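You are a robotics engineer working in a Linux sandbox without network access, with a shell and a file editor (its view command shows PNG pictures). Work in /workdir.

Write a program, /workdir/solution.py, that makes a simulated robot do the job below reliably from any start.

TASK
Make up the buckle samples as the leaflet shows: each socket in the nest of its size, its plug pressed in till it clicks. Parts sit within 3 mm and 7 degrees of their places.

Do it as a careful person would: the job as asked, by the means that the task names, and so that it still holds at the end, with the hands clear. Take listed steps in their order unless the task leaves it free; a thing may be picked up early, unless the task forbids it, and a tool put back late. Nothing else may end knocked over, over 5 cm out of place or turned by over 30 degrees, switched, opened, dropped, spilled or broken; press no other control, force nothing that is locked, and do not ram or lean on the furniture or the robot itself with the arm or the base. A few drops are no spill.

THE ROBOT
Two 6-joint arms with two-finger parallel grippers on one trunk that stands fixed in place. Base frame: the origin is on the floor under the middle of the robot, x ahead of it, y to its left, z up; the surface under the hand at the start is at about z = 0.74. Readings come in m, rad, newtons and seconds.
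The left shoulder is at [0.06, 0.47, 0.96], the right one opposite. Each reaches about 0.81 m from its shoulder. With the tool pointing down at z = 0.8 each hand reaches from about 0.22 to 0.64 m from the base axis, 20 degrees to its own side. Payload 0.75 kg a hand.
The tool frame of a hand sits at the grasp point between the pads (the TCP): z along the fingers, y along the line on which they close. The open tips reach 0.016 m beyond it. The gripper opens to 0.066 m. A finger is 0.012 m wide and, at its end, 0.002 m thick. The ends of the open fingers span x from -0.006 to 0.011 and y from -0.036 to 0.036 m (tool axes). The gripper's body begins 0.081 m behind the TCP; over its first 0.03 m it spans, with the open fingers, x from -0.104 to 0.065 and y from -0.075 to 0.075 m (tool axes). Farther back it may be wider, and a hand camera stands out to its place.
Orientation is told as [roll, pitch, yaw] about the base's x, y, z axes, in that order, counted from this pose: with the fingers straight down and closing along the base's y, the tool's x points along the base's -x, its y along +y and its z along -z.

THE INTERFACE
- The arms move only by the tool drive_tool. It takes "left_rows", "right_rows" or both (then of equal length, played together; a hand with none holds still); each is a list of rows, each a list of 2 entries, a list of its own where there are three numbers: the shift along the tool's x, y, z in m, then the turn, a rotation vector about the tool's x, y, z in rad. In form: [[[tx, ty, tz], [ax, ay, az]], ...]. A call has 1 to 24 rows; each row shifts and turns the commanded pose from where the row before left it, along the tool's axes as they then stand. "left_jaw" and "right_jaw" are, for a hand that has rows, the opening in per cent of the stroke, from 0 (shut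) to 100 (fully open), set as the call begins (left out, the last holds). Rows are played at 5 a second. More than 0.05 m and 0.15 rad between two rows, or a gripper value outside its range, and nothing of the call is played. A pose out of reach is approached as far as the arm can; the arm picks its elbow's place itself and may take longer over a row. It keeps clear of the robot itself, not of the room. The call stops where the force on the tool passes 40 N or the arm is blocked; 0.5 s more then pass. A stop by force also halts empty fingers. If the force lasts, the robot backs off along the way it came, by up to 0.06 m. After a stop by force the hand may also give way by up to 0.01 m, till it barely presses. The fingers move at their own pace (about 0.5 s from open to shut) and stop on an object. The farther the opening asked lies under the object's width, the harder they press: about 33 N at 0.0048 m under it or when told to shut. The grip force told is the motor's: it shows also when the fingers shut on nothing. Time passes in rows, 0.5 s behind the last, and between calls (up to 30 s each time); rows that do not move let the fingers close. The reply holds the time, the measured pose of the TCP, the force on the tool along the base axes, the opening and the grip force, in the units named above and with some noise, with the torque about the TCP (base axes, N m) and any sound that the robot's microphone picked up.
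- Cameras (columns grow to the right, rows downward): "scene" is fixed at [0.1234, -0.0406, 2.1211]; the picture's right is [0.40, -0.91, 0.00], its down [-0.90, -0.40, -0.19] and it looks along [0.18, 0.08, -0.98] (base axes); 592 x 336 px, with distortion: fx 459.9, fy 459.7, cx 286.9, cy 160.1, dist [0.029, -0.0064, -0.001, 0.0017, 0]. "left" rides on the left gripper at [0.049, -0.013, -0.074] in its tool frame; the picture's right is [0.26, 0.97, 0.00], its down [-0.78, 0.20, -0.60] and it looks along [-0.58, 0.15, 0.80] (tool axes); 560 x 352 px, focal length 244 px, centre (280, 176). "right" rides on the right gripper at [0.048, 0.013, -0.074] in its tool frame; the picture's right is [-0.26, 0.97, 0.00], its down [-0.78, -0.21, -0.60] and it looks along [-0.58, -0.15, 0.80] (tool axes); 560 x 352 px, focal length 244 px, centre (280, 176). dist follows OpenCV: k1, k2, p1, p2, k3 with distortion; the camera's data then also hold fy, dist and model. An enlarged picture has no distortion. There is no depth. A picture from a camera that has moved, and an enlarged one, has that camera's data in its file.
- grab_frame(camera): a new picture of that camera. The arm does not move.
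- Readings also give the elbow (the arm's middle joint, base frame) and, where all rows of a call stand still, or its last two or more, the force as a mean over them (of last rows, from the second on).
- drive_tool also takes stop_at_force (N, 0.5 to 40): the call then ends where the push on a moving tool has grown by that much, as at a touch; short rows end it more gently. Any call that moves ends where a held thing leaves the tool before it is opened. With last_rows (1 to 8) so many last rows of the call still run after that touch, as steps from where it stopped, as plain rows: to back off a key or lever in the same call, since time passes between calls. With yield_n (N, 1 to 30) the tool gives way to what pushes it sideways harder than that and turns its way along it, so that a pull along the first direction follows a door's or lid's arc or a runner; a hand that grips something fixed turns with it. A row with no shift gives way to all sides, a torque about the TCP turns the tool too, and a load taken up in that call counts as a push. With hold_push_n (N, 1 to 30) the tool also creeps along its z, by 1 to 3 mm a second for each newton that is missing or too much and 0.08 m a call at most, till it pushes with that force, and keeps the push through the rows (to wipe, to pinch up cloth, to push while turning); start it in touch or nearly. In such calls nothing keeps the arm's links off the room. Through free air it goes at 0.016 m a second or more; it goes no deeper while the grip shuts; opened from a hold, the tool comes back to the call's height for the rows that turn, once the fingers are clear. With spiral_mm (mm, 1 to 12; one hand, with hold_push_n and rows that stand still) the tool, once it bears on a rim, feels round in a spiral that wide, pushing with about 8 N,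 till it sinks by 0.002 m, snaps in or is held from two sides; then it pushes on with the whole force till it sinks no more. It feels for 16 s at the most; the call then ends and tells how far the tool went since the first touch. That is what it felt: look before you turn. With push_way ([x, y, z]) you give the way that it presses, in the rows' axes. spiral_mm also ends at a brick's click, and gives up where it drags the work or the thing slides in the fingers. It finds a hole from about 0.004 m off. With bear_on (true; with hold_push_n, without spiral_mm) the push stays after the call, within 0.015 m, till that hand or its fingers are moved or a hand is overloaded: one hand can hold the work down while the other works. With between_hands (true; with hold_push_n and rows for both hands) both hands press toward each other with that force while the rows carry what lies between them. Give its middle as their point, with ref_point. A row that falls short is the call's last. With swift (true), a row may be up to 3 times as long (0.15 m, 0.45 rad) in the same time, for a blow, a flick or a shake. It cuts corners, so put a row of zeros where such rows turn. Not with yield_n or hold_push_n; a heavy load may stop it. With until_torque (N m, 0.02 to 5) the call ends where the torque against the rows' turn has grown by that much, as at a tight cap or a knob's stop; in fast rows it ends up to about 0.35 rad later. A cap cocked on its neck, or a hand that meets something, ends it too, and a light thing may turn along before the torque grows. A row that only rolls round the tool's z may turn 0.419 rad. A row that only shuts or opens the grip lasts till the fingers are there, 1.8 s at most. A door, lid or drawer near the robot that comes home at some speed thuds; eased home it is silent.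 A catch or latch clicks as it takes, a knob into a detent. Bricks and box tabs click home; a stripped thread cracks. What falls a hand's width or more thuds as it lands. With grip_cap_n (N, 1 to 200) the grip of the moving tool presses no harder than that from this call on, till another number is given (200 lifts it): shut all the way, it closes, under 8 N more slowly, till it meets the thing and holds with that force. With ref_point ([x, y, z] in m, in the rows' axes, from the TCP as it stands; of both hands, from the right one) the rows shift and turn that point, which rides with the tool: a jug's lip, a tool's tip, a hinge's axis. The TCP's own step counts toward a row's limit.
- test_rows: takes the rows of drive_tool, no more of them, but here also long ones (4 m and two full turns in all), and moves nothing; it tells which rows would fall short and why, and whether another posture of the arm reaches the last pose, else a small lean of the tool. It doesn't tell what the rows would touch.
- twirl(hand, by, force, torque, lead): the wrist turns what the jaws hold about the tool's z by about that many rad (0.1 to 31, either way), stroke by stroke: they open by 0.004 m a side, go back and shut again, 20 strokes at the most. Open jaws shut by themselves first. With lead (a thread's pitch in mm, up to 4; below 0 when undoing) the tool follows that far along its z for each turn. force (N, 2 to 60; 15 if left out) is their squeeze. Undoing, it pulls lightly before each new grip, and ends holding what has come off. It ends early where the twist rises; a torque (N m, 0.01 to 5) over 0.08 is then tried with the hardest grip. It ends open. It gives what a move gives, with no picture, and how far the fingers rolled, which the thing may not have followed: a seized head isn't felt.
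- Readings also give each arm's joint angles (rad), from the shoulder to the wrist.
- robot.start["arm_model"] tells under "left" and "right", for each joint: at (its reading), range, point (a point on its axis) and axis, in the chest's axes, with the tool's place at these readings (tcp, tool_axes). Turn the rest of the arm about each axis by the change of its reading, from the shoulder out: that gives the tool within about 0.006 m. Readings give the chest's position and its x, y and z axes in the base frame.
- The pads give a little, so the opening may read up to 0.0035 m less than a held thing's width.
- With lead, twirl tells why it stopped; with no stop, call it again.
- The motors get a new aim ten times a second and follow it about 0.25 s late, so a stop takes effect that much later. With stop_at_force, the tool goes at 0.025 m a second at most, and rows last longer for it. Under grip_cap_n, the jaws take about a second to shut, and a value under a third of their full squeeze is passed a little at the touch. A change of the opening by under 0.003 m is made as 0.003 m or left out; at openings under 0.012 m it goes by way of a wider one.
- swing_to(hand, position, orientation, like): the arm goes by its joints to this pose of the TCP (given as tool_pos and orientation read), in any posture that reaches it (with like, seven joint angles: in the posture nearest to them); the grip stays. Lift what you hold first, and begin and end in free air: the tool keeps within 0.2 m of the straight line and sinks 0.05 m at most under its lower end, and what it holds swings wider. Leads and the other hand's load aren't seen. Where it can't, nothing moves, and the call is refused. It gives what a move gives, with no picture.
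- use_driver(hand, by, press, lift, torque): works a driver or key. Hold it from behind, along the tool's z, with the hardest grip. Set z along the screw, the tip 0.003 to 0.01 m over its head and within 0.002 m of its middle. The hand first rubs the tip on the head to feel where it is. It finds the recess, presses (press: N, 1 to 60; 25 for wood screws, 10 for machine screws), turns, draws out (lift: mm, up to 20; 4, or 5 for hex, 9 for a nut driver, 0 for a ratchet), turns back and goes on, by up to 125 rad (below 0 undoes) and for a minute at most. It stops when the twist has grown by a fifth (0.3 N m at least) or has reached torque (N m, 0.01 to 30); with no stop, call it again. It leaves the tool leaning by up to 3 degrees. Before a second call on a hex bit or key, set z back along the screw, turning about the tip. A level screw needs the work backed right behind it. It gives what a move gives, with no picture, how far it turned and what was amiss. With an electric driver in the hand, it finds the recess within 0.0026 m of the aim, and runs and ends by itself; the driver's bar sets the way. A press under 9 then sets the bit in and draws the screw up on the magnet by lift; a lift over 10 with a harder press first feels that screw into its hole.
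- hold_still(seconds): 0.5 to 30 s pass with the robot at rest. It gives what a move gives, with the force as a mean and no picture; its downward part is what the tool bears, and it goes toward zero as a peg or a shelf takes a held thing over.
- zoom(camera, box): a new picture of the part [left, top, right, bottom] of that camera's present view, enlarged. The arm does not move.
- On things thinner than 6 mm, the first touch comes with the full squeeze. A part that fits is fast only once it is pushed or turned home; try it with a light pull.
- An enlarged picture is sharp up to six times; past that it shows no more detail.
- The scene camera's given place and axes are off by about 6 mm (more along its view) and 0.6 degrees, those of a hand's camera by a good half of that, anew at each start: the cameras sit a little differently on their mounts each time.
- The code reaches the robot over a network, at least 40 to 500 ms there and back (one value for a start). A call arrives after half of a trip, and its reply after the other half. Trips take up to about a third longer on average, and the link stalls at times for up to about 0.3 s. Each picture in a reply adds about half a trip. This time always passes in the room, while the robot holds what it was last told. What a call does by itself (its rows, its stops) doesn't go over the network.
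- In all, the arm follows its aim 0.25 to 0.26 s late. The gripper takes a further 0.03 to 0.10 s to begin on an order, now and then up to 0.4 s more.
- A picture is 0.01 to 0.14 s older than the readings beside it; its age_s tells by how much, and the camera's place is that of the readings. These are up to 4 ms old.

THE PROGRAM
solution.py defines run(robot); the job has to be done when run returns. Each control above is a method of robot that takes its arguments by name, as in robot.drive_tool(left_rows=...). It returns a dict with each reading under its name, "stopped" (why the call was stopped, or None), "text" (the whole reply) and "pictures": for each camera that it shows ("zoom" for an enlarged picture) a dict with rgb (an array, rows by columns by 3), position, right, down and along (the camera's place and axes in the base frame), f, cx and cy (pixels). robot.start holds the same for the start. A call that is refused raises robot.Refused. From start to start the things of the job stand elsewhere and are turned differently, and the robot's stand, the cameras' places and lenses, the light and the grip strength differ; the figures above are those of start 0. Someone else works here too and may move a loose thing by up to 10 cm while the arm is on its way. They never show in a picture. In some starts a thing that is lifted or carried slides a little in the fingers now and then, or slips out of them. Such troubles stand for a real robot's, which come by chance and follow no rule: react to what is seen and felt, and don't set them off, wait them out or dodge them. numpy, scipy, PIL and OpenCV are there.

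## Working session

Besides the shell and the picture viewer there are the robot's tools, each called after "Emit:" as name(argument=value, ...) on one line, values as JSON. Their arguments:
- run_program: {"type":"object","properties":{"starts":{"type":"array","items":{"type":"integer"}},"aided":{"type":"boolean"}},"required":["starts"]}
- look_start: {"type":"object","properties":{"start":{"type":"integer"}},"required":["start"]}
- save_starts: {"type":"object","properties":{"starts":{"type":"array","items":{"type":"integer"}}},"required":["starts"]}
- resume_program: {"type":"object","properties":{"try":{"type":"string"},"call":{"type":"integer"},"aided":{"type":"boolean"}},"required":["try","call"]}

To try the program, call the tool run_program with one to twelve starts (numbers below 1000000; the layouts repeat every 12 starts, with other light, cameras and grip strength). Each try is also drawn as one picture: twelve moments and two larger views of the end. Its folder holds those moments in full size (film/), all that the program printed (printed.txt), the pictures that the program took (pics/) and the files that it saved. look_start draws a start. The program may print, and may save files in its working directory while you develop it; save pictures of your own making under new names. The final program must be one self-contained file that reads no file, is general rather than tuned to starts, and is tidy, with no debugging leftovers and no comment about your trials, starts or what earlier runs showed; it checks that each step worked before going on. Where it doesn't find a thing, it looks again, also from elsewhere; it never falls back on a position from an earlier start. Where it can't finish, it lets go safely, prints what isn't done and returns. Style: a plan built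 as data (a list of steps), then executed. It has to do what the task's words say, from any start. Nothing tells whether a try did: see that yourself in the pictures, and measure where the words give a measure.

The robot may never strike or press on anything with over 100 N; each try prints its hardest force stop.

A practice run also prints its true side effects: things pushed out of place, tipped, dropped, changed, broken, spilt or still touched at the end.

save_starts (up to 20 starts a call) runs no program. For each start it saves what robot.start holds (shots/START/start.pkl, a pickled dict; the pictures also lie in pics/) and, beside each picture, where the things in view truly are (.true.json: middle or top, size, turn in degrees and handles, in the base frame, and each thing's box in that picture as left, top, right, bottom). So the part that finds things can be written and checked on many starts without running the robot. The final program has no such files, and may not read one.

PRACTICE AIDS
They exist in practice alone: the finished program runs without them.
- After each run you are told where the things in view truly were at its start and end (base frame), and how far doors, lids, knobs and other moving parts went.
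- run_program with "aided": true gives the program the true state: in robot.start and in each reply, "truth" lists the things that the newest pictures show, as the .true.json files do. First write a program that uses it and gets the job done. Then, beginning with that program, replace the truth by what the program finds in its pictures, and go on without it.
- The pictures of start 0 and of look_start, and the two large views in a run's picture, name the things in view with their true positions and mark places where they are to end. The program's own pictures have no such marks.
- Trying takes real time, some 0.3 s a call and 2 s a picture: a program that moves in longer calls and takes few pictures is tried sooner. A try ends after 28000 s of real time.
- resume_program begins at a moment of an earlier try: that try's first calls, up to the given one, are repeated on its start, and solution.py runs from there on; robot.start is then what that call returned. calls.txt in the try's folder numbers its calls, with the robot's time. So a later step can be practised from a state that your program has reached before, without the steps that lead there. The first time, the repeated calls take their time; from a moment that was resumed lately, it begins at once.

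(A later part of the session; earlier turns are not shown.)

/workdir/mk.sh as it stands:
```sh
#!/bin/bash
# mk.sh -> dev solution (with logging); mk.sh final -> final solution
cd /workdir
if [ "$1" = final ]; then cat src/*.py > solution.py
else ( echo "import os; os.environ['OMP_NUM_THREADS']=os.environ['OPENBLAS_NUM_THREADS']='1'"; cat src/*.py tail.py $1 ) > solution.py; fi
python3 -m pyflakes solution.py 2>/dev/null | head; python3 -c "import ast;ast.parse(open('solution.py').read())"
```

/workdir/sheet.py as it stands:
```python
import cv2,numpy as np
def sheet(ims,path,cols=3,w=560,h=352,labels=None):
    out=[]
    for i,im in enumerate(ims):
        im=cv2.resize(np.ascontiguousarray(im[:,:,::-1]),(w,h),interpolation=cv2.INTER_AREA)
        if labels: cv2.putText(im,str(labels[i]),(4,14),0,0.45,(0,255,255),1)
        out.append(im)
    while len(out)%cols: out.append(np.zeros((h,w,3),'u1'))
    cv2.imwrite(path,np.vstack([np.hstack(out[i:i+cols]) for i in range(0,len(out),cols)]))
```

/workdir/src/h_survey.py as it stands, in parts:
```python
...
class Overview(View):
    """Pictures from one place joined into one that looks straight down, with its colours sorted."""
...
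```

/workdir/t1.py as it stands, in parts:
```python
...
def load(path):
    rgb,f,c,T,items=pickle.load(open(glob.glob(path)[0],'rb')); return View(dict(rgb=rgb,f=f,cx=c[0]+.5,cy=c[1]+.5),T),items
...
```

```bash
cd /workdir; cat src/i_job.py
```

```text
# ------------------------------------------------------------------ the job

SEEN_WELL = 0.5
PAD_FRAME = pose(p=PAD)
NEAR_PADS = np.array([1.2 * MM] * 3 + [0.02] * 3)
NEAR_MOUTH = np.array([1.0 * MM, 1.0 * MM, 2.0 * MM, 0.02, 0.02, 0.015])
AHEAD_OF_PADS = [100, 0, 440, 214]
SLANT = 5 * DEG
AIMS = MM * np.array([(0, 0), (0, 0), (0, 1), (0, -1), (1.2, 0), (-1.2, 0), (0, 2), (0, -2), (1, 1), (-1, -1)])


def back_from(T, distance):
    return T @ pose(p=(0, 0, -distance))


def postures_facing(arm, point, heights, count=80):
    """Easy postures, drawn at random, in which the hand is within heights and its camera sees a point."""
    rng = np.random.default_rng(1)
    bearing = np.arctan2(*(point - arm.shoulder)[1::-1])
    q = rng.uniform((bearing - 0.3, -0.2, 0.7, -0.9, 0.5, -2.2), (bearing + 0.3, 1.0, 2.0, 0.9, 1.7, 2.2), (30000, 6))
    tools = arm.forward(q)
    low = lowest(tools, hand_points(FULL_OPENING, coarse=True)[0])
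    sight = unit(point - (tools @ arm.mount)[:, :3, 3])
    ahead = np.sum(sight * (tools @ arm.mount @ pose(rot(0, 0.25)))[:, :3, 2], axis=1)
    return q[(low > heights[0]) & (low < heights[1]) & (ahead > 0.95) & (sight[:, 2] < -0.6) & (tools[:, 0, 3] < 0.6)][:count]


class Bench:
    """The two arms, the things on the table and the ways of handling them."""

    def __init__(self, robot):
        self.robot = robot
        self.arms = [Arm(robot, hand) for hand in HANDS]
        self.fixture = Thing("fixture", fixture_shape())
        self.leaflet = Thing("leaflet", block_shape((40, 460, 320), []))
        self.trunk = Thing("trunk", block_shape((400, 1200, 300), []))
        self.trunk.pose = pose(p=(TRUNK_FRONT, 0, TRUNK_TOP) - self.trunk.shape.size * (0.5, 0, 0.5))
        self.holders = [Thing(kind + " holder", holder_shape(kind)) for kind in ("socket", "plug")]
        self.parts = {f"{colour} {kind}": Thing(f"{colour} {kind}", shape(colour)) for colour in WEBBING
                      for kind, shape in (("socket", socket_shape), ("plug", plug_shape))}
        self.seated = set()
        self.failed = {part: [] for part in self.parts.values()}
        self.correction = np.eye(4)
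        self.surveyor = None

    @property
    def things(self):
        everything = [self.fixture, self.leaflet, self.trunk, *self.holders, *self.parts.values()]
        return [thing for thing in everything if thing.pose is not None]

    def goal(self, part):
        """The pose in which a part belongs."""
        floor = (FIXTURE_SIZE[2] / 2 - NEST_DEPTH) * MM
        rise = part.shape.size[2] / 2
        if part.kind == "plug":
            rise = self.socket_of(part).shape.size[2] + HEAD * MM - rise
        return self.fixture.pose @ pose(p=(nest_centres()[part.colour] * MM, NEST_LINE * MM, floor + rise))

    def socket_of(self, part):
        return self.parts[part.colour + " socket"]

    def planner(self, part):
        return Planner(self.arms, part, self.goal(part), self.things, self.failed[part])

    # -- looking from above

    def park(self, but=None):
        """Take the hands out of the way and out of the scene camera's view."""
        for arm in self.arms:
            if arm is not but and np.abs(arm.joints - home_angles(arm)).max() > 0.1:
                travel(arm, home_angles(arm) + arm.offsets, self.things)
                with suppress(self.robot.Refused):
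                    arm.swing(home_angles(arm))

    def take_stock(self, view):
        """Find in a view from above whatever has no pose yet."""
        for holder in self.holders:
            fits = find_block(view, holder.shape, "wood") if holder.pose is None else []
            if fits and fits[0].score > 1.1:
                holder.pose = fits[0].pose
        blocks = [block for block in [self.fixture, *self.holders] if block.pose is not None]
        known = [part for part in self.parts.values() if part.pose is not None]
        unknown = find_leaflet(view, self.leaflet, self.fixture) | view.covered_by(known, 2)
        for colour in WEBBING:
            sought = [part for part in self.parts.values() if part.colour == colour and part.pose is None]
            if sought:
                find_parts(view, sought, blocks, unknown | (colour == "white") & view.covered_by([self.fixture], 1))

    def survey(self):
        """Look afresh where the loose things are."""
        self.park()
        for thing in {*self.holders, *self.parts.values()} - self.seated:
            thing.pose = None
        self.take_stock(Overview(tiled_pictures(self.robot, "scene"), self.correction))

    # -- looking from the hands

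    def covers(self, arm, target):
        """Solids, in the tool's axes, that may hide a thing from the hand's camera."""
        solids = fingers_shape(arm.opening / MM).solids
        if arm.held and arm.held.part is not target:
            solids = solids + placed(arm.held.part.shape.solids, arm.held.pose)
        if target.pose is not None:
            solids = solids + [thing.box(arm.tool) for thing in self.things if thing not in (target, self.leaflet, self.trunk)
                               and box_distance(thing.centre, target) < 0.06 + thing.shape.size.max() / 2
                               and (target is not self.fixture or thing.kind != "holder")]
        return solids

    def see(self, arm, thing, box=None, learn=True):
        """The pose of a thing as the hand's camera shows it, or None if it is not there."""
        expected = seen, _, doubt = self.surveyor.expect(arm, thing)
        border = 0.008 + 3 * np.sqrt(np.diag(doubt)[:3].max())
        view = arm.look(picture_box(arm, apply(seen, thing.shape.corners), border) if box is None else box)
        fit = search_pose(thing.shape, [view], seen, doubt, self.covers(arm, thing))
        if fit.score < (0.8 if thing is self.fixture else 1) * SEEN_WELL or fit.count < 50:
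            return None
        if learn:
            self.surveyor.learn(expected, fit)
        return arm.tool @ fit.pose

    def see_held(self, arm, fresh=False):
        """Find how the part sits in the fingers. Unless freshly taken it is thought to have moved
        only where that fits the picture clearly better."""
        part, T, grasp = arm.held
        view = arm.look(picture_box(arm, apply(T, part.shape.corners), 0.012))
        covers = self.covers(arm, part)
        fit = search_pose(part.shape, [view], T, doubt_about(T, PAD_FRAME, (1.2, 0.4, 1.2), (1.5, 3, 1.5)), covers) \
            if fresh else fit_pose(part.shape, [view], T, T, doubt_about(T, PAD_FRAME, 0.4, (0.5, 1.5, 0.5)), covers)
        if fit.score < 0.68:
            wide = search_pose(part.shape, [view], T, doubt_about(T, PAD_FRAME, (4, 0.6, 4), (4, 12, 4)), covers, 48)
            fit = wide if wide.score > fit.score + 0.08 else fit
        if fit.score < 0.3:
            raise Setback(f"the {part.name} is not in the hand as it should be")
        arm.held = Grip(part, fit.pose, grasp)

    def see_mouth(self, arm, part):
        """The pose in which the held part belongs, from where its nest or its socket is now seen."""
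        fixture = self.see(arm, self.fixture, AHEAD_OF_PADS)
        goal = self.goal(part) if fixture is None else fixture @ inv(self.fixture.pose) @ self.goal(part)
        if part.kind == "socket":
            return goal
        socket = self.socket_of(part)
        upright = goal @ inv(self.goal(part)) @ self.goal(socket)
        T = inv(arm.tool) @ upright @ inv(self.goal(socket)) @ socket.pose
        view = arm.look(picture_box(arm, apply(T, socket.shape.corners), 0.008))
        fit = search_pose(socket.shape, [view], T, nested_doubt(socket), self.covers(arm, socket))
        if fit.score > SEEN_WELL and fit.count > 50:
            T = fit.pose
        mouth = apply(arm.tool @ T, socket.shape.size * (0, 0, 0.5))
        return shifted(goal, mouth - apply(upright, socket.shape.size * (0, 0, 0.5)))

    # -- handling

    def reach_for(self, part, pick):
        """Bring the open hand over a part and find it from there."""
        arm = pick.arm
        self.park(but=arm)
        high = lookout(arm, back_from(part.pose @ pick.grasp.pose, 0.04), part.centre, self.things)
        travel(arm, arm.inverse(high), self.things, **arm.jaws(FULL_OPENING))
        self.locate(arm, part)

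    def locate(self, arm, part):
        T = self.see(arm, part)
        if T is None:
            raise Setback(f"the {part.name} is no longer where it was")
        part.pose, part.doubt = T, level_doubt(T, 1, 1, 0.5, 0.5)

    def take(self, part, pick):
        """Grip a part, lift it and see how it sits."""
        arm, grasp = pick.arm, pick.grasp
        self.failed[part].append(pick)
        self.reach_for(part, pick)
        arm.glide(*(back_from(part.pose @ grasp.pose, back) for back in (0.04, 0.022)), step=0.01, **arm.jaws(pick.opening))
        self.locate(arm, part)
        tool = part.pose @ grasp.pose
        for back in (0.012, 0):
            arm.glide(back_from(tool, back), step=4 * MM)
            arm.home_in(back_from(tool, back), PAD_FRAME, NEAR_PADS, 3)
        if gap(tool, arm.tool)[0] > 4 * MM:
            raise Setback(f"the {arm.hand} hand did not get round the {part.name}")
        hold = inv(arm.tool) @ part.pose
        arm.set_jaws(0, 5)
        if not -4 * MM < arm.opening - part.shape.size[np.argmax(np.abs(hold[1, :3]))] < 12 * MM:
            raise Setback(f"the {arm.hand} hand missed the {part.name}")
        hold[1, 3] -= apply(hold, apply(grasp.pose, PAD))[1]
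        arm.held, part.pose = Grip(part, hold, grasp), None
        arm.glide(shifted(arm.tool, RISE * UP), step=5 * MM)
        self.see_held(arm, fresh=True)

    def carry(self, arm, tool):
        """Take what the hand holds over the other things and down to a tool pose."""
        travel(arm, arm.inverse(raised(arm, tool)), self.things)
        arm.glide(tool, step=0.01)
        if arm.opening < 3 * MM:
            raise Setback(f"the {arm.held.part.name} slipped out")

    def let_go(self, arm, room):
        arm.held = None
        arm.set_jaws(arm.opening + room)
        arm.glide(back_from(arm.tool, 0.035), step=6 * MM)

    def set_down(self, arm):
        """Put the held part on a free bit of the table from which it can go on."""
        part, _, grasp = arm.held
        place = self.planner(part).parking(arm, grasp.pose, grasp.width)[1]
        if place is None:
            raise Setback(f"there is no place for the {part.name}")

        def lowered(height):
            tool = place @ inv(arm.held.pose)
            if not arm.allows(arm.inverse(np.array([tool, shifted(tool, RISE * UP)]))).all():
                tool = place @ grasp.pose
            return shifted(tool, UP * (TABLE_Z + height - lowest(tool, outline_of(arm, False)[0])))

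        self.carry(arm, lowered(0.02))
        with suppress(Setback):
            self.see_held(arm)
        arm.glide(lowered(0.006), step=4 * MM)
        arm.glide(lowered(-2.5 * MM), step=2 * MM, free=False)
        self.let_go(arm, 14 * MM)

    def insert(self, arm):
        """Feed the held part into its nest or socket and push it home. It goes in on a slant,
        sliding over the rim until its lower edge meets the far wall."""
        part, hold, grasp = arm.held
        cost, goal = self.planner(part).ending(arm, grasp.pose, grasp.width)
        depth = part.shape.size[2] - HEAD * MM if part.kind == "plug" else NEST_DEPTH * MM
        foot = pose(p=part.shape.size * (0, 0, -0.5))
        to_mouth = inv(self.goal(part)) @ goal @ foot @ pose(p=(0, 0, depth))
        mouth = self.goal(part) @ to_mouth

        def tool(x, y, z, slant):
            return mouth @ pose(rot(0, slant), (x, y, z)) @ inv(arm.held.pose @ foot)

        def miss():
            return (inv(mouth) @ arm.tool @ arm.held.pose @ foot)[:3, 3]

        side = min((-1, 1), key=lambda way: slant_cost(arm, tool(0, 0, 0, -way * SLANT), tool(0, 0, -depth, -way * SLANT / 2), self.things))
        slant = -side * SLANT
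        self.carry(arm, tool(0, 0, 0.02, slant))
        self.see_held(arm)
        mouth = self.see_mouth(arm, part) @ to_mouth
        arm.clicked = False
        for x, y in AIMS:
            y0 = y - side * 1.5 * MM
            arm.glide(tool(x, y0, 7 * MM, slant), step=4 * MM)
            self.see_held(arm)
            mouth = self.see_mouth(arm, part) @ to_mouth
            arm.home_in(tool(x, y0, 4 * MM, slant), arm.held.pose @ foot, NEAR_MOUTH, 3)
            slide = np.r_[np.zeros(4), np.arange(1, 11) / 10, np.ones(4)]
            heights = np.r_[2, 0.5, -1, -1.5, np.linspace(-1.8, -4.5, 10), -5.5, -6.5, -7.5, -8.5] * MM
            arm.follow(arm.inverse(np.array([tool(x, y0 + side * 3.5 * MM * share, z, slant) for share, z in zip(slide, heights)])),
                       forces=[mouth[:3, :3] @ (0, 2 * side * share, -3 * min(1, 3 * share)) for share in slide])
            x, y, z = miss()
            if z < -4 * MM and max(abs(x), abs(y)) < 4.5 * MM:
                break
            arm.glide(tool(x, y, 7 * MM, slant), step=3 * MM)
        else:
            raise Setback(f"the {part.name} did not go in")
        y /= 2
        arm.follow(arm.line([tool(x, y, z - 2 * MM, 0), tool(x, y, min(z - 3 * MM, -depth), 0)], 2.5 * MM), forces=-4 * UP)
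        for force in (10,) if part.kind == "socket" else range(10, 36, 5):
            if arm.clicked:
                break
            aim = arm.inverse(tool(x, y, miss()[2] - 2 * MM, 0))
            arm.follow([aim] * 4, forces=np.outer(force - np.array([4, 2, 0, 0]), -UP))
        home = arm.clicked if part.kind == "plug" else miss()[2] < 4.5 * MM - depth
        arm.ease(-2 * UP)
        if not home:
            raise Setback(f"the {part.name} did not go home")
        self.let_go(arm, 8 * MM)
        self.confirm(arm, part, goal)

    def confirm(self, arm, part, goal):
        """See that a part which was let go stands where it belongs."""
        part.pose, part.doubt = goal, nested_doubt(part, self.socket_of(part))
        self.see(arm, self.fixture, AHEAD_OF_PADS)
        T = self.see(arm, part, learn=False)
        if T is None or gap(T, goal)[0] > 4.5 * MM:
            raise Setback(f"the {part.name} is not in its place")
        lean = np.clip(pose_step(inv(goal) @ T)[3], -0.06, 0.06) if part.kind == "socket" else 0
        pivot = pose(p=(0, 0, NEST_DEPTH * MM / 2 - part.shape.size[2] / 2))
        part.pose = goal @ pivot @ pose(rot(0, lean)) @ inv(pivot)
        self.seated.add(part)

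    def recover(self):
        """After a setback: put down what is still held, and clear the hands."""
        for arm in self.arms:
            if arm.held and arm.opening > 3 * MM:
                with suppress(Setback, self.robot.Refused):
                    arm.glide(shifted(arm.tool, RISE * UP), step=5 * MM)
                    self.set_down(arm)
            if np.abs(arm.joints - home_angles(arm)).max() > 0.1:
                with suppress(Setback, self.robot.Refused):
                    self.let_go(arm, 8 * MM)

    # -- the steps of the plan

    def find_fixture(self):
        for arm in self.arms:
            with suppress(self.robot.Refused):
                arm.swing(home_angles(arm))
        self.park()
        pictures = tiled_pictures(self.robot, "scene")
        fits = find_block(Overview(pictures, np.eye(4)), self.fixture.shape, "white", 10)
        if not fits or fits[0].score < 0.9:
            raise Setback("the fixture is not in view")
        shown = fits[0].pose
        self.fixture.pose = shifted(shown, UP * (TABLE_Z + self.fixture.shape.size[2] / 2 - shown[2, 3]))
        self.fixture.doubt = level_doubt(shown, 11, 0.7, 0.3, 0.1)
        self.correction = self.fixture.pose @ inv(shown)
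        self.take_stock(Overview(pictures, self.correction))
        self.surveyor = Surveyor(self.arms, self.fixture)

    def calibrate(self):
        """Let each hand see the fixture from several postures, to learn the errors of its joint readings."""
        before = self.fixture.pose
        for arm in self.arms:
            ends = apply(self.fixture.pose, [(-0.08, 0, 0), (0, 0, 0), (0.08, 0, 0)])
            point = min(ends, key=lambda end: np.linalg.norm(end - arm.shoulder))
            postures = list(postures_facing(arm, point, (SAFE_Z + 0.005, SAFE_Z + 0.05)))
            seen = 0
            while seen < 3:
                if not postures:
                    raise Setback(f"the {arm.hand} hand cannot find the fixture")
                gains = [np.linalg.slogdet(self.surveyor.leverage(arm, q, self.fixture)[2])[1] for q in postures]
                travel(arm, postures.pop(int(np.argmax(gains))), self.things, **arm.jaws(FULL_OPENING))
                if not seen:
                    calibrate_mount(arm)
                seen += self.see(arm, self.fixture, [0, 0, *HAND_PICTURE]) is not None
            self.park()
        self.surveyor.pin_fixture()
        self.correction = self.fixture.pose @ inv(before) @ self.correction

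    def seat(self, name):
        """Bring a part to its place, by way of other grasps if one will not do."""
        part = self.parts[name]
        for _ in range(4):
            self.survey()
            if part.pose is None:
                raise Setback(f"the {name} is not in view")
            pick = self.planner(part).pick()
            if not pick.arm:
                raise Setback(f"the {name} cannot be gripped")
            self.take(part, pick)
            self.failed[part].pop()
            if pick.grasp.final:
                self.failed[part].append(pick)
                return self.insert(pick.arm)
            self.set_down(pick.arm)
        raise Setback(f"the {name} did not come into the right grasp")


def nested_doubt(part, socket=None):
    """Covariance of a part in its nest, where it can lean a little."""
    below = part.shape.size[2] / 2 if part.kind == "socket" else socket.shape.size[2] + HEAD * MM - part.shape.size[2] / 2
    return doubt_about(np.eye(4), pose(p=(0, 0, NEST_DEPTH * MM / 2 - below)), 0.5, (2.5, 0.6, 0.6))


def slant_cost(arm, upper, lower, things):
    """How awkward two tool poses are."""
    tools = np.array([upper, lower])
    left = room_left(tools, *hand_points(round(arm.opening, 3)), things)
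    return min(50, strain(arm, tools, exact=True).sum()) + 2000 * max(0, 0.002 - left)


# ------------------------------------------------------------------ the plan

Step = namedtuple("Step", "action arguments words")
ATTEMPTS = 6


def make_plan():
    plan = [Step("find_fixture", (), "finding the fixture"), Step("calibrate", (), "calibrating the arms")]
    for colour in WEBBING:
        plan += [Step("seat", (colour + " socket",), f"the {colour} socket into the {WEBBING[colour]} mm nest"),
                 Step("seat", (colour + " plug",), f"the {colour} plug into its socket")]
    return plan + [Step("park", (), "clearing the hands")]


def run(robot):
    bench, plan = Bench(robot), make_plan()
    while plan:
        for _ in range(ATTEMPTS):
            try:
                getattr(bench, plan[0].action)(*plan[0].arguments)
                break
            except (Setback, robot.Refused) as setback:
                print(f"Setback at {plan[0].words}: {setback}.")
                bench.recover()
        else:
            with suppress(Setback, robot.Refused):
                bench.park()
            print("Not done: " + "; ".join(step.words for step in plan) + ".")
            return
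        print(f"Done: {plan.pop(0).words}.")
```

```bash
cd /workdir; cat tail.py ed.py lg.sh sh.py p1.py; ls runs | tail -40
```

```text
# ==== DEV LOGGING (not part of the final program)
import pickle as _pk, time as _tm
_LOG=open('log.txt','w',buffering=1); _N=[0]; _C=[0]; _T0=_tm.time(); _B=[None]
def _fmt(s): return '[%s | %s]'%(' '.join('%.1f'%v for v in s[:3]*1000),' '.join('%.1f'%v for v in s[3:]/DEG))
def _log(*a): print('c%d'%_C[0],*a,file=_LOG)
def _overlay(view,items,covers=()):
    im=view.rgb.copy()
    for i,(shape,T) in enumerate(items):
        ids=visible_edges(shape,T,view,covers,MM)
        for p in view.project(apply(T,shape.points[ids]))[0]:
            cv2.circle(im,tuple(int(v) for v in np.round(p*8)),5,[(255,255,0),(255,0,255),(0,255,0),(0,255,255)][i%4],-1,cv2.LINE_8,3)
    return im
def _name(shape):
    b=_B[0]
    return next((t.name for t in [b.fixture,*b.parts.values()] if t.shape is shape),'fingers') if b else '?'
_depth=[0]
def _spy(fn,tag):
    def f(shape,views,*a,**k):
        _depth[0]+=1
        try: r=fn(shape,views,*a,**k)
        finally: _depth[0]-=1
        if not _depth[0] and not isinstance(views[0],Overview):
            prior,cov,covers=(a[0],a[1],a[2] if len(a)>2 else ()) if tag=='search' else (a[1],a[2],a[3])
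            _N[0]+=1; n=_name(shape); v=views[0]; who=sys._getframe(1).f_code.co_name
            cv2.imwrite('v%03d_%s.jpg'%(_N[0],n.replace(' ','_')),_overlay(v,[(shape,r.pose)],covers)[:,:,::-1],[cv2.IMWRITE_JPEG_QUALITY,92])
            _pk.dump(dict(png=cv2.imencode('.png',v.rgb)[1],f=v.f,centre=v.centre,T=v.T,name=n,prior=prior,cov=cov,covers=covers,fit=r.pose,who=who),open('v%03d.pkl'%_N[0],'wb'))
            _log('   v%d'%_N[0],who,tag,n,'%.2f'%r.score,r.count,_fmt(pose_step(inv(prior)@r.pose)))
        return r
    return f
import sys
search_pose=_spy(search_pose,'search'); fit_pose=_spy(fit_pose,'fit')
def _pd(arm,t):
    q=arm.inverse(t); return '[%d %s q %s]'%(round(np.degrees(np.arccos(np.clip(-t[2,2],-1,1)))),'lo' if t[2,0]<0 else 'hi',' '.join('%.2f'%v for v in q[1:]))
def _wrap(cls,name,before=None,after=None):
    fn=getattr(cls,name,None)
    if not fn: return
    def f(self,*a,**k):
        if before: before(self,*a,**k)
        t=_tm.process_time()
        try: r=fn(self,*a,**k)
        except Exception as e:
            if cls is Bench: _log('!!',name,type(e).__name__,str(e)[:200])
            raise
        if after: after(self,r,_tm.process_time()-t,*a,**k)
        return r
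    setattr(cls,name,f)
def _picked(pl,p,t):
    if not p.arm: return _log('PICK',pl.part.name,'none t%.1f'%t)
    G=p.grasp.pose; ax=int(np.argmax(np.abs(G[:3,1])))
    _log('PICK',pl.part.name,p.arm.hand,'EFZ'[ax],'skew%d op+%d'%(round(np.degrees(np.arccos(min(1,abs(G[ax,1]))))),round((p.opening-p.grasp.width)*1000)),_pd(p.arm,pl.part.pose@G),
         _pd(p.arm,pl.ending(p.arm,G,p.grasp.width)[1]@G) if p.grasp.final else 'fetch','c%.1f t%.1f'%(p.cost,t),'at',pl.part.centre.round(3),'up',int(np.argmax(np.abs(pl.part.pose[2,:3]))))
_wrap(Planner,'pick',after=_picked)
def _stock(b,r,t,view):
    _N[0]+=1; cv2.imwrite('v%03d_top.jpg'%_N[0],_overlay(view,[(x.shape,x.pose) for x in b.things if x is not b.trunk])[:,:,::-1])
    _log('v%d stock t%.1f'%(_N[0],t),'missing',[x.name for x in [*b.holders,*b.parts.values()] if x.pose is None])
_wrap(Bench,'take_stock',after=_stock)
_wrap(Bench,'__init__',before=lambda b,*a:_B.__setitem__(0,b))
_wrap(Bench,'calibrate',after=lambda b,*a:_log('offsets',[(x.offsets*1000).round().tolist() for x in b.arms],b.fixture.centre.round(4)))
for _n in ('take','set_down','insert','recover','let_go','seat','drag','press_home','seek','confirm','clear_way','inspect'):
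    _wrap(Bench,_n,before=lambda b,*a,_n=_n,**k:_log('--',_n,*[x for x in a if isinstance(x,str)],'real %d cpu %d'%(_tm.time()-_T0,_tm.process_time())))
_wrap(Arm,'set_jaws',after=lambda a,r,t,o,*x:_log('  jaws %.1f -> %.1f, %.0f N'%(o*1e3,a.opening*1e3,a.reply[a.hand+'_grasp_force'])))
def _homed(a,r,t,goal,point,*x): _log('  home_in',r,_fmt(pose_step(inv(goal@point)@a.tool@point)))
_wrap(Arm,'home_in',after=_homed)
def _followed(a,r,t,path,**k):
    if k.get('forces') is not None:
        fr=sys._getframe(2); m=fr.f_locals.get('miss')
        _log('  forced',np.reshape(k['forces'],(-1,3))[-1].round(1),'miss',(m()*1e3).round(1) if callable(m) else a.tool[:3,3].round(4),'read',a.reply[a.hand+'_ft_force'],'CLICK' if a.clicked else '')
_wrap(Arm,'follow',after=_followed)
_TR={}
def _truth(r):
    tr=r.get('truth') or []
    for t in (tr['things'] if isinstance(tr,dict) else tr):
        n=t['name'].replace(' buckle',''); p=np.array(t['centre']); a=t.get('yaw') or 0
        held=_B[0] and any(x.held and x.held.part.name==n for x in _B[0].arms)
        if n in _TR and not held and (np.linalg.norm(p-_TR[n][0])>0.0016 or abs((a-_TR[n][1]+180)%360-180)>4): _log('  TRUE',n,p.round(4),a,'tilt',t.get('tilt'))
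        if not held: _TR[n]=(p,a)
def _odd(n,r):
    for l in r['text'].split('\n'):
        if not re.match(r'(left_|right_|time_s|chest|heard|stop|left joints|right joints)',l) and n!='zoom': _log('  TEXT',l[:260])
import re
_TRACE=open('trace.txt','w',buffering=1)
def _trace(n,k,r):
    for a in (_B[0].arms if _B[0] else []):
        if a.hand+'_rows' in k or k.get('hand')==a.hand:
            f=lambda v,d=3:' '.join('%.*f'%(d,x) for x in v)
            print('c%d'%_C[0],a.hand[0],len(k.get(a.hand+'_rows',[])),'q',f(np.delete(r[a.hand+'_joint angles'],2)*a.signs),'p',f(r[a.hand+'_tool_pos']),'F',f(r[a.hand+'_ft_force'],0),'w %.1f'%(r[a.hand+'_grip_width']*1e3),file=_TRACE)
class _Robot:
    def __init__(s,r): s.r=r; s.start=r.start; s.Refused=r.Refused
    def __getattr__(s,n):
        def f(**k):
            _C[0]+=1; r=getattr(s.r,n)(**k)
            if 'heard' in r['text']: _log('  HEARD',r['text'].split('heard')[1][:60].replace('\n',' '))
            _odd(n,r); _truth(r); _trace(n,k,r)
            if r.get('stopped'): _log('  STOPPED',r['stopped'])
            return r
        return f
_run=run
def run(robot):
    _run(_Robot(robot)); _log('END real %d cpu %d'%(_tm.time()-_T0,_tm.process_time()))
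def sub(f,a,b,n=1):
    f='/workdir/'+(f if '.' in f else [x for x in __import__('glob').glob('src/*.py',root_dir='/workdir') if x[4]==f][0])
    s=open(f).read(); assert a in s,(f,a); assert n==0 or s.count(a)==1,('many',a); open(f,'w').write(s.replace(a,b))
def between(f,a,b,new):
    f='/workdir/'+(f if '.' in f else [x for x in __import__('glob').glob('src/*.py',root_dir='/workdir') if x[4]==f][0])
    s=open(f).read(); i=s.index(a); j=s.index(b,i+1) if b else len(s); open(f,'w').write(s[:i]+new+s[j:])
#!/bin/bash
# lg.sh RUNDIR from to : compact log
awk -v a=$2 -v b=$3 '{n=substr($1,2)+0; if(n>=a&&n<=b)print}' runs/$1/log.txt | grep -v 'see search fixture\|-- let_go\|-- confirm\|!! seat\|TEXT' | sed 's/ real [0-9]* cpu [0-9]*//; s/  */ /g' | cut -c1-${4:-170}
import sys,glob,cv2,numpy as np
run,cols=sys.argv[1],int(sys.argv[2]); W=int(1500/cols); ims=[]
for i in sys.argv[3:]:
    f=sorted(glob.glob(f'runs/{run}/v{int(i):03d}_*.jpg'))[0] if i.isdigit() else f'runs/{run}/'+i
    im=cv2.imread(f); im=cv2.resize(im,(W,int(W*im.shape[0]/im.shape[1])),interpolation=cv2.INTER_AREA if W<im.shape[1] else cv2.INTER_CUBIC); cv2.putText(im,i,(4,16),0,.55,(0,0,255),2); ims.append(im)
H=max(i.shape[0] for i in ims); ims=[np.pad(i,((0,H-i.shape[0]),(0,0),(0,0))) for i in ims]
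while len(ims)%cols: ims.append(ims[0]*0)
cv2.imwrite('my/a.png',np.vstack([np.hstack(ims[i:i+cols]) for i in range(0,len(ims),cols)]))
from x import *
import sys,types
for st in map(int,sys.argv[1:]):
    D=pickle.load(open(f'runs/005_start{st}/data.pkl','rb')); rb=types.SimpleNamespace(start=pickle.load(open(f'shots/{st}/start.pkl','rb')))
    P=from_truth(D['truth']); F=fixture_at(Y0.get(st,0)); fu=furniture(st); arms=[Arm(rb,h) for h in HANDS]
    things=list(P.values())+[F]+fu; t0=time.time(); start={n:p.pose for n,p in P.items()}
    for c,k in product(WEBBING,('socket','plug')):
        part=P[c+' '+k]; g=goal_of(F.pose,part); pl=Planner(arms,part,g,things); p=pl.pick()
        if p.cost>6.5: print(st,c,k,tell(pl,p))
        if p.cost>7:
            now={n:q.pose for n,q in P.items()}
            for n,q in P.items(): q.pose=start[n]
            pl=Planner(arms,part,g,things); print('     early:',tell(pl,pl.pick()))
            for n,q in P.items(): q.pose=now[n]
        part.pose=g
    print(st,'time %.0f'%(time.time()-t0))
011_start0
011_start1
011_start2
011_start3
011_start4
011_start5
012_start0
012_start3
013_start0
014_start0
015_start0
016_start0
017_start0
018_start0
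019_start9
020_start0
020_start1
020_start4
021_start1
021_start4
021_start5
021_start9
022_start1
023_start1
023_start10
023_start11
023_start2
023_start3
023_start5
023_start6
023_start7
024_start6
025_start6
026_start6
027_start6
028_start1
029_start6
030_start6
031_start6
031_start7
```

View /workdir/start0/pics/000_scene.png

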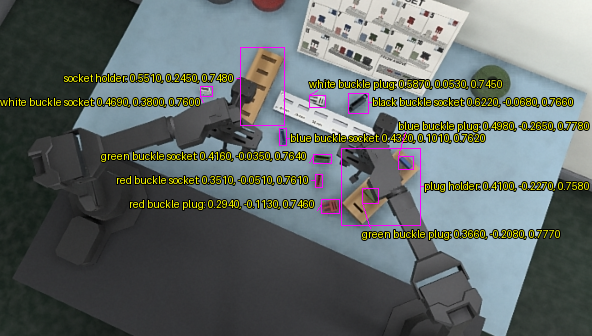

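```bash
cd /workdir; cat x.py dev.py t5.py; ls runs/023_start7 | head -20; ls runs/005_start0; nproc
```

```text
# experiment helpers
from dev import *
import kin,time
def rest_at(self,T,shift_mm,turn_deg,height=None,tilt_deg=0.1):
    axis=np.argmax(np.abs(T[2,:3])); level=Rotation.from_rotvec(np.cross(T[:3,axis]*np.sign(T[2,axis]),UP)).as_matrix()@T[:3,:3]
    self.pose=pose(level,(T[0,3],T[1,3],TABLE_Z+self.shape.size[axis]/2 if height is None else height)); self.doubt=level_doubt(self.pose,shift_mm,turn_deg,0.3,tilt_deg)
Thing.rest_at=rest_at
def from_truth(truth):
    out={}
    for t in truth:
        w=t['name'].split()
        if len(w)==3 and w[1]=='buckle':
            th=Thing(w[0]+' '+w[2],(socket_shape if w[2]=='socket' else plug_shape)(w[0]))
            R=rot(2,t['yaw']*DEG)@rot(0,t['tilt']*DEG)
            th.rest_at(pose(R,t['centre']),2,2,height=t['centre'][2] if t['foot_top_z'][1]>0.8 else None,tilt_deg=1 if t['foot_top_z'][1]>0.8 else 0.1)
            out[th.name]=th
    return out
Y0={1:-.05,9:-.05,10:-.05,5:.05,7:.05,11:.05,8:.20}
def fixture_at(y0):
    F=Thing('fixture',fixture_shape()); F.rest_at(pose(rot(2,-90*DEG),(0.534,y0,0)),5,1,tilt_deg=0.03); return F
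def edge_grasp(part,alpha,flip,depth=3):
    z=np.array([0,np.sin(alpha),-np.cos(alpha)]); y=np.array([1.,0,0])*flip; R=np.c_[np.cross(y,z),y,z]
    c=np.array([0,0,part.shape.size[2]/2-(4.65 if 'socket' in part.name else 12.5)*MM])
    return pose(R,c+z*depth*MM-R@np.array([2.9,0,16])*MM)
def face_grasp(part,beta,flip,down=10):
    z=np.array([np.sin(beta),0,-np.cos(beta)]); y=np.array([0,1.,0])*flip; R=np.c_[np.cross(y,z),y,z]
    c=np.array([0,0,part.shape.size[2]/2-down*MM])
    return pose(R,c+z*4*MM-R@np.array([2.9,0,16])*MM)
def jmove(A,q):
    n=int(max(np.abs(q-A.angles).max()/0.1,gap(A.forward(q),A.tool)[0]/0.025))+2
    A.follow(A.angles+(q-A.angles)*((np.arange(n)+1)/n)[:,None])
def fmt(s): return '[%s | %s]'%(' '.join('%.2f'%v for v in s[:3]*1000),' '.join('%.2f'%v for v in s[3:]/DEG))
N=[0]
def save(view,items,covers,tag):
    N[0]+=1; cv2.imwrite('v%03d_%s.png'%(N[0],tag),overlay(view,items,covers)[:,:,::-1])
    pickle.dump((view.rgb,view.f,view.centre,view.T,[T for s,T in items]),open('v%03d_%s.pkl'%(N[0],tag),'wb'))
def covers_of(A):
    c=fingers_shape(A.opening/MM).solids
    return c+(placed(A.held.part.shape.solids,A.held.pose) if A.held else [])
def see(A,S,thing,box=None,extra=(),learn=True):
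    ex=S.expect(A,thing); v=A.look(box if box is not None else picture_box(A,apply(ex[0],thing.shape.corners),0.012)); ex=S.expect(A,thing)
    cov=covers_of(A)+list(extra); f=search_pose(thing.shape,[v],ex[0],ex[2],cov)
    save(v,[(thing.shape,f.pose)],cov,thing.name.replace(' ','_'))
    if learn: S.learn(ex,f)
    print('see',thing.name,'%.2f'%f.score,f.count,'innov',fmt(pose_step(inv(ex[0])@f.pose)),'sd',fmt(np.sqrt(np.diag(f.cov))))
    return A.tool@f.pose
def see_held(A,doubt=None):
    g=A.held; v=A.look(picture_box(A,apply(g.pose,g.part.shape.corners),0.008)); cov=fingers_shape(A.opening/MM).solids
    f=search_pose(g.part.shape,[v],g.pose,g.doubt if doubt is None else doubt,cov); save(v,[(g.part.shape,f.pose)],cov,'held')
    print('held %.2f'%f.score,f.count,'innov',fmt(pose_step(inv(g.pose)@f.pose)),'sd',fmt(np.sqrt(np.diag(f.cov))))
    A.held=Grip(g.part,f.pose,g.doubt)
def pick(A,S,part,G,width):
    pre=lambda T: T@G@pose(p=(0,0,-0.04))
    jmove(A,A.inverse(shifted(pre(part.pose),(0,0,0.06)))); A.set_jaws(0.066,1); A.glide(pre(part.pose))
    T=see(A,S,part); A.glide(T@G@pose(p=(0,0,-0.02)),**{A.hand+'_jaw':min(100,(width+0.016)/0.066*100)})
    T=see(A,S,part); A.glide(T@G,step=0.005); ok=A.home_in(T@G,pose(p=(0.003,0,0.016)),np.r_[[0.0012]*3,[0.02]*3])
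    print('at grasp',ok,fmt(pose_step(inv(T@G)@A.tool))); t0=A.tool
    A.set_jaws(0,5); print('closed',A.opening,A.reply[A.hand+'_grasp_force'],fmt(pose_step(inv(t0)@A.tool)))
    A.held=Grip(part,inv(A.tool)@T,spread(1.2,3))
    A.glide(shifted(A.tool,(0,0,0.05))); see_held(A)
def nest_pose(F,colour,part):
    return F@pose(p=(nest_centres()[colour]*MM,NEST_LINE*MM,(FIXTURE_SIZE[2]/2-NEST_DEPTH)*MM+part.shape.size[2]/2))
def best(A,opts,poses):
    out=[]
    for tag,G in opts:
        for k,Ts in enumerate(poses):
            q=[A.inverse(T@G) for T in Ts]
            if all(A.allows(a) and a[2]>0.45 and a[4]>0.3 for a in q): out.append((tag,k,G))
    return out
def box_thing(name,size,T):
    t=Thing(name,block_shape(size,[])); t.pose=T; return t
def furniture(st):
    out=[]; truth=json.load(open(f'/workdir/shots/{st%12}/pics/000_scene.true.json'))['things']
    for t in truth:
        if 'holder' in t['name']: out.append(box_thing(t['name'],np.array(t['size'])*1000,pose(rot(2,t['yaw']*DEG),t['centre'])))
        if 'leaflet' in t['name']: out.append(box_thing(t['name'],np.array(t['size'])*1000,pose(rot(2,t['yaw']*DEG),t['centre'])))
    out.append(box_thing('trunk',(400,1200,300),pose(p=(TRUNK_FRONT-.2,0,TRUNK_TOP-.15))))
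    out.append(box_thing('leaflet',(40,460,320),pose(rot(1,LEAFLET_LEAN),(0.715,Y0.get(st,0),TABLE_Z))@pose(p=(.02,0,.16))))
    return out
def goal_of(F,part):
    T=nest_pose(F,part.colour,part)
    if part.kind=='plug':
        T=T@pose(p=(0,0,-part.shape.size[2]+(32+0.4*WEBBING[part.colour]+HEAD)*MM))
    return T
def pd(arm,t):
    q=arm.inverse(t); return '[%d %s %.2f %.2f %.1f %.2f]'%(round(np.degrees(np.arccos(np.clip(-t[2,2],-1,1)))),'lo' if t[2,0]<0 else 'hi',q[1],q[2],q[3],q[4])
def tell(pl,p,T=None):
    if not p.arm: return 'NONE'
    T=pl.part.pose if T is None else T
    G=p.grasp.pose; ax=int(np.argmax(np.abs(G[:3,1]))); out='%s %s skew%d op+%d '%(p.arm.hand[0],'EFZ'[ax],round(np.degrees(np.arccos(min(1,abs(G[ax,1]))))),round((p.opening-p.grasp.width)*1000))+pd(p.arm,T@G)
    if p.grasp.final: return out+pd(p.arm,pl.ending(p.arm,G,p.grasp.width)[1]@G)+' c%.1f'%p.cost
    c,U=pl.parking(p.arm,G,p.grasp.width)
    return out+pd(p.arm,U@G)+' C%.1f at %.2f %.2f %s => '%(p.cost,U[0,3],U[1,3],'up' if U[2,2]>.9 else 'flat')+tell(pl,pl.direct(U),U)
import os; os.environ['OMP_NUM_THREADS']='1'; os.environ['OPENBLAS_NUM_THREADS']='1'
import glob,pickle,json
for _f in sorted(glob.glob('/workdir/src/*.py')): exec(compile(open(_f).read(),_f,'exec'))
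from sheet import sheet
np.set_printoptions(precision=3,suppress=True,linewidth=170)
def overlay(view,items,covers=(),k=1):
    im=cv2.resize(view.rgb,None,fx=k,fy=k,interpolation=cv2.INTER_CUBIC)
    for i,(shape,T) in enumerate(items):
        ids=visible_edges(shape,T,view,covers,MM)
        for p in view.project(apply(T,shape.points[ids]))[0]:
            cv2.circle(im,tuple(int(v) for v in np.round(((p+0.5)*k-0.5)*8)),6,[(255,255,0),(255,0,255),(0,255,0),(0,255,255)][i%4],-1,cv2.LINE_8,3)
    return im
def rectify(view,T,axis,level,ur,vr,res,grid=5,gamma=0.7):
    us=np.arange(ur[0],ur[1],res); vs=np.arange(vr[1],vr[0],-res); U,V=np.meshgrid(us,vs)
    P=np.insert(np.stack([U,V],-1),axis,level,axis=-1)*MM
    im=sample(view.rgb,view.project(apply(T,P))[0]); im=(255*(im/255.)**gamma).astype('u1')
    for a in np.arange(np.ceil(ur[0]/grid)*grid,ur[1],grid):
        x=int(round((a-ur[0])/res)); cv2.putText(im,'%d'%a,(x-8,10),0,0.33,(255,255,0))
        for b in np.arange(np.ceil(vr[0]/grid)*grid,vr[1],grid):
            cv2.circle(im,(x,int(round((vr[1]-b)/res))),1,(255,255,0),-1)
    for b in np.arange(np.ceil(vr[0]/grid)*grid,vr[1],grid): cv2.putText(im,'%d'%b,(0,int((vr[1]-b)/res)+4),0,0.33,(255,255,0))
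    return im
from x import *
import sys
def fresh():
    parts=[Thing(f'{c} {k}',mk(c)) for c in WEBBING for k,mk in (('socket',socket_shape),('plug',plug_shape))]
    return parts,Thing('fixture',fixture_shape()),[Thing(k+' holder',holder_shape(k)) for k in ('socket','plug')],Thing('leaflet',block_shape((40,440,320),[]))
ims=[]
for st in map(int,sys.argv[1:]):
    d=pickle.load(open(f'runs/005_start{st}/data.pkl','rb')); t0=time.time(); pics=[d['scene']]+d['z']; P=from_truth(d['truth']); FT=fixture_at(Y0.get(st,0))
    parts,F,H,L=fresh(); v=Overview(pics,np.eye(4)); t1=time.time()
    fits=find_block(v,F.shape,'white',10); C=FT.pose@inv(fits[0].pose); v=Overview(pics,C); F.pose=FT.pose
    print(st,'fixture',['%.2f'%f.score for f in fits],fmt(pose_step(inv(FT.pose)@fits[0].pose)))
    for h in H:
        fits=find_block(v,h.shape,'wood'); print('  ',h.name,[('%.2f'%f.score,f.pose[:2,3].round(3).tolist()) for f in fits]); h.pose=fits[0].pose
    print('   true',[(t.name,t.centre[:2].tolist()) for t in furniture(st)])
    un=find_leaflet(v,L,F); t2=time.time()
    for c in WEBBING:
        find_parts(v,[p for p in parts if p.colour==c],[F]+H,un|(v.covered_by([F],1) if c=='white' else False))
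    out=''
    for p in parts:
        if p.pose is None: out+=' | %s MISSING'%p.name; continue
        g=min((gap(p.pose,P[p.name].pose@U) for U in (np.eye(4),HALF_TURN)),key=lambda g:g[1]); out+=' | %.2f %.0f %.0f%s'%(p.merit,g[0]*1e3,g[1]/DEG,' BAD '+p.name if g[0]>.006 or g[1]>.17 else '')
    print('  ',out,'t %.1f %.1f %.1f'%(t1-t0,t2-t1,time.time()-t2))
    ims.append(overlay(v,[(t.shape,t.pose) for t in parts+H+[F,L] if t.pose is not None]))
sheet(ims,'my/a.png',cols=2,w=1000,h=525)
calls.txt
film
film.png
log.txt
pics
printed.txt
solution.py
v001_top.jpg
v002.pkl
v002_fingers.jpg
v003.pkl
v003_fixture.jpg
v004.pkl
v004_fixture.jpg
v005.pkl
v005_fixture.jpg
v006.pkl
v006_fingers.jpg
v007.pkl
v007_fixture.jpg
calls.txt
data.pkl
film
film.png
pics
printed.txt
solution.py
2
```

```bash
cd /workdir; ./mk.sh final; (python3 p1.py 0 1 2 3 4 5 > my/p1a.txt 2>&1 &) ; python3 p1.py 6 7 8 9 10 11 > my/p1b.txt 2>&1; sleep 20; cat my/p1a.txt my/p1b.txt
cat > t8.py <<'E'
from x import *
import sys
ims=[]
for st in map(int,sys.argv[1:]):
    d=pickle.load(open(f'runs/005_start{st}/data.pkl','rb')); pics=[d['scene']]+d['z']; v=Overview(pics,np.eye(4))
    im=v.rgb[60:600,170:1030].copy(); cv2.putText(im,str(st),(10,30),0,1,(255,0,0),2); ims.append(im)
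sheet(ims,'my/a.png',cols=2,w=800,h=502)
E
python3 t8.py 0 2 3 6 7 8
```

```text
0 white plug NONE
     early: NONE
0 time 6
1 red plug r Z skew0 op+12 [15 lo 0.94 1.11 -0.3 0.95][15 lo 0.63 1.75 0.3 0.85] C7.4 at 0.30 -0.12 flat => l E skew0 op+12 [50 lo 1.09 1.04 -1.1 0.93][40 hi 0.97 0.99 0.7 0.85] c1.1
     early: r Z skew0 op+12 [15 lo 0.94 1.11 -0.3 0.95][15 lo 0.63 1.75 0.3 0.85] C7.4 at 0.30 -0.12 flat => l E skew0 op+12 [50 lo 1.09 1.04 -1.1 0.93][40 hi 0.97 0.99 0.7 0.85] c1.1
1 time 8
2 green socket NONE
     early: l F skew0 op+12 [55 lo 1.15 0.84 1.1 0.59][55 lo 1.07 1.00 -1.2 0.76] C5.7 at 0.34 -0.16 up => r E skew0 op+12 [30 hi 0.71 1.52 0.4 1.29][30 hi 0.99 0.91 -0.5 0.94] c0.5
2 time 5
3 white plug r Z skew10 op+12 [40 lo 1.19 0.74 -0.3 0.56][40 lo 0.92 1.30 -0.8 1.07] C12.9 at 0.38 -0.04 flat => l E skew0 op+12 [40 lo 1.04 1.05 -0.8 1.03][50 hi 0.74 1.59 1.4 0.61] c1.1
     early: r Z skew10 op+12 [40 lo 1.19 0.74 -0.3 0.56][40 lo 0.62 1.99 -1.5 0.52] C13.0 at 0.38 -0.12 flat => l E skew0 op+12 [35 lo 1.05 0.98 -0.6 0.67][55 hi 0.75 1.62 1.6 0.65] c1.0
3 red plug r Z skew0 op+12 [5 hi 0.61 1.77 0.1 0.85][5 hi 0.61 1.75 0.1 0.84] C7.0 at 0.34 -0.16 flat => l E skew0 op+12 [35 lo 1.11 0.87 -0.5 0.67][55 hi 0.85 1.41 1.4 0.72] c0.9
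3 time 6
4 white plug r Z skew0 op+12 [10 lo 0.91 1.15 -0.2 0.97][10 lo 0.64 1.70 -0.1 0.63] C7.1 at 0.38 -0.12 flat => l E skew0 op+12 [30 lo 1.02 1.01 0.0 0.58][60 hi 0.78 1.65 1.7 0.72] c1.0
     early: r Z skew0 op+12 [10 lo 0.91 1.15 -0.2 0.97][10 lo 0.64 1.70 -0.1 0.63] C7.1 at 0.38 -0.12 flat => l E skew0 op+12 [30 lo 1.02 1.01 0.0 0.58][60 hi 0.78 1.65 1.7 0.72] c1.0
4 time 7
5 time 6
6 blue plug NONE
     early: NONE
6 time 7
7 white plug r Z skew20 op+11 [40 lo 1.17 0.78 0.5 0.58][40 lo 0.83 1.49 0.6 1.28] C13.0 at 0.30 -0.12 flat => l E skew0 op+12 [30 lo 0.93 1.19 -0.4 0.58][60 hi 0.71 1.82 1.9 0.70] c1.1
     early: r Z skew20 op+11 [40 lo 1.17 0.78 0.5 0.58][40 lo 0.83 1.49 0.6 1.28] C13.0 at 0.30 -0.12 flat => l E skew0 op+12 [30 lo 0.93 1.19 -0.4 0.58][60 hi 0.71 1.82 1.9 0.70] c1.1
7 blue plug r E skew0 op+12 [50 lo 0.78 1.52 -1.5 0.37][40 hi 1.08 0.98 0.8 0.71] C6.6 at 0.30 0.16 flat => l E skew0 op+12 [40 hi 1.00 1.14 0.2 1.67][50 lo 0.84 1.33 1.2 0.71] c0.9
7 time 5
8 white plug l Z skew0 op+12 [50 lo 0.59 2.28 -2.6 0.63][50 lo 1.08 1.06 1.1 0.96] C10.1 at 0.42 -0.04 flat => l E skew0 op+12 [30 lo 0.94 1.18 -0.6 0.70][60 hi 0.56 2.18 2.5 0.70] c1.4
     early: l Z skew0 op+12 [50 lo 0.59 2.28 -2.6 0.63][50 lo 1.08 1.06 1.1 0.96] C10.0 at 0.42 -0.04 flat => l E skew0 op+12 [30 lo 0.94 1.18 -0.6 0.70][60 hi 0.56 2.18 2.5 0.70] c1.4
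8 blue plug r E skew0 op+12 [50 lo 1.18 0.70 -0.5 0.49][40 hi 0.96 1.24 -0.3 1.58] C7.9 at 0.30 -0.16 flat => l E skew0 op+12 [35 lo 1.02 1.04 -0.5 0.57][55 hi 0.61 1.92 1.9 0.58] c1.1
     early: r E skew0 op+12 [50 lo 1.18 0.70 -0.5 0.49][40 hi 0.96 1.24 -0.3 1.58] C7.9 at 0.30 -0.16 flat => l E skew0 op+12 [35 lo 1.02 1.04 -0.5 0.57][55 hi 0.61 1.92 1.9 0.58] c1.1
8 black plug r E skew0 op+6 [40 hi 1.01 0.96 -0.4 0.54][50 lo 1.06 1.11 -0.9 1.23] C7.7 at 0.46 -0.08 flat => l E skew0 op+6 [35 lo 1.05 0.99 0.5 0.62][55 hi 0.82 1.44 1.4 0.71] c2.2
     early: l F skew0 op+12 [60 lo 1.21 0.73 -1.2 0.52][60 lo 0.93 1.24 -1.3 0.98] c4.4
8 time 10
9 time 6
10 time 6
11 green socket l F skew20 op+12 [45 hi 1.14 0.79 -0.8 0.72][45 hi 1.06 0.95 0.3 1.87] C8.4 at 0.30 0.12 up => l E skew0 op+12 [50 hi 1.07 0.96 -0.4 1.89][50 hi 1.05 0.96 1.0 0.84] c1.2
     early: l E skew0 op+12 [50 lo 1.18 0.73 0.9 0.80][50 lo 1.05 0.95 1.0 0.84] c2.5
11 time 7
```

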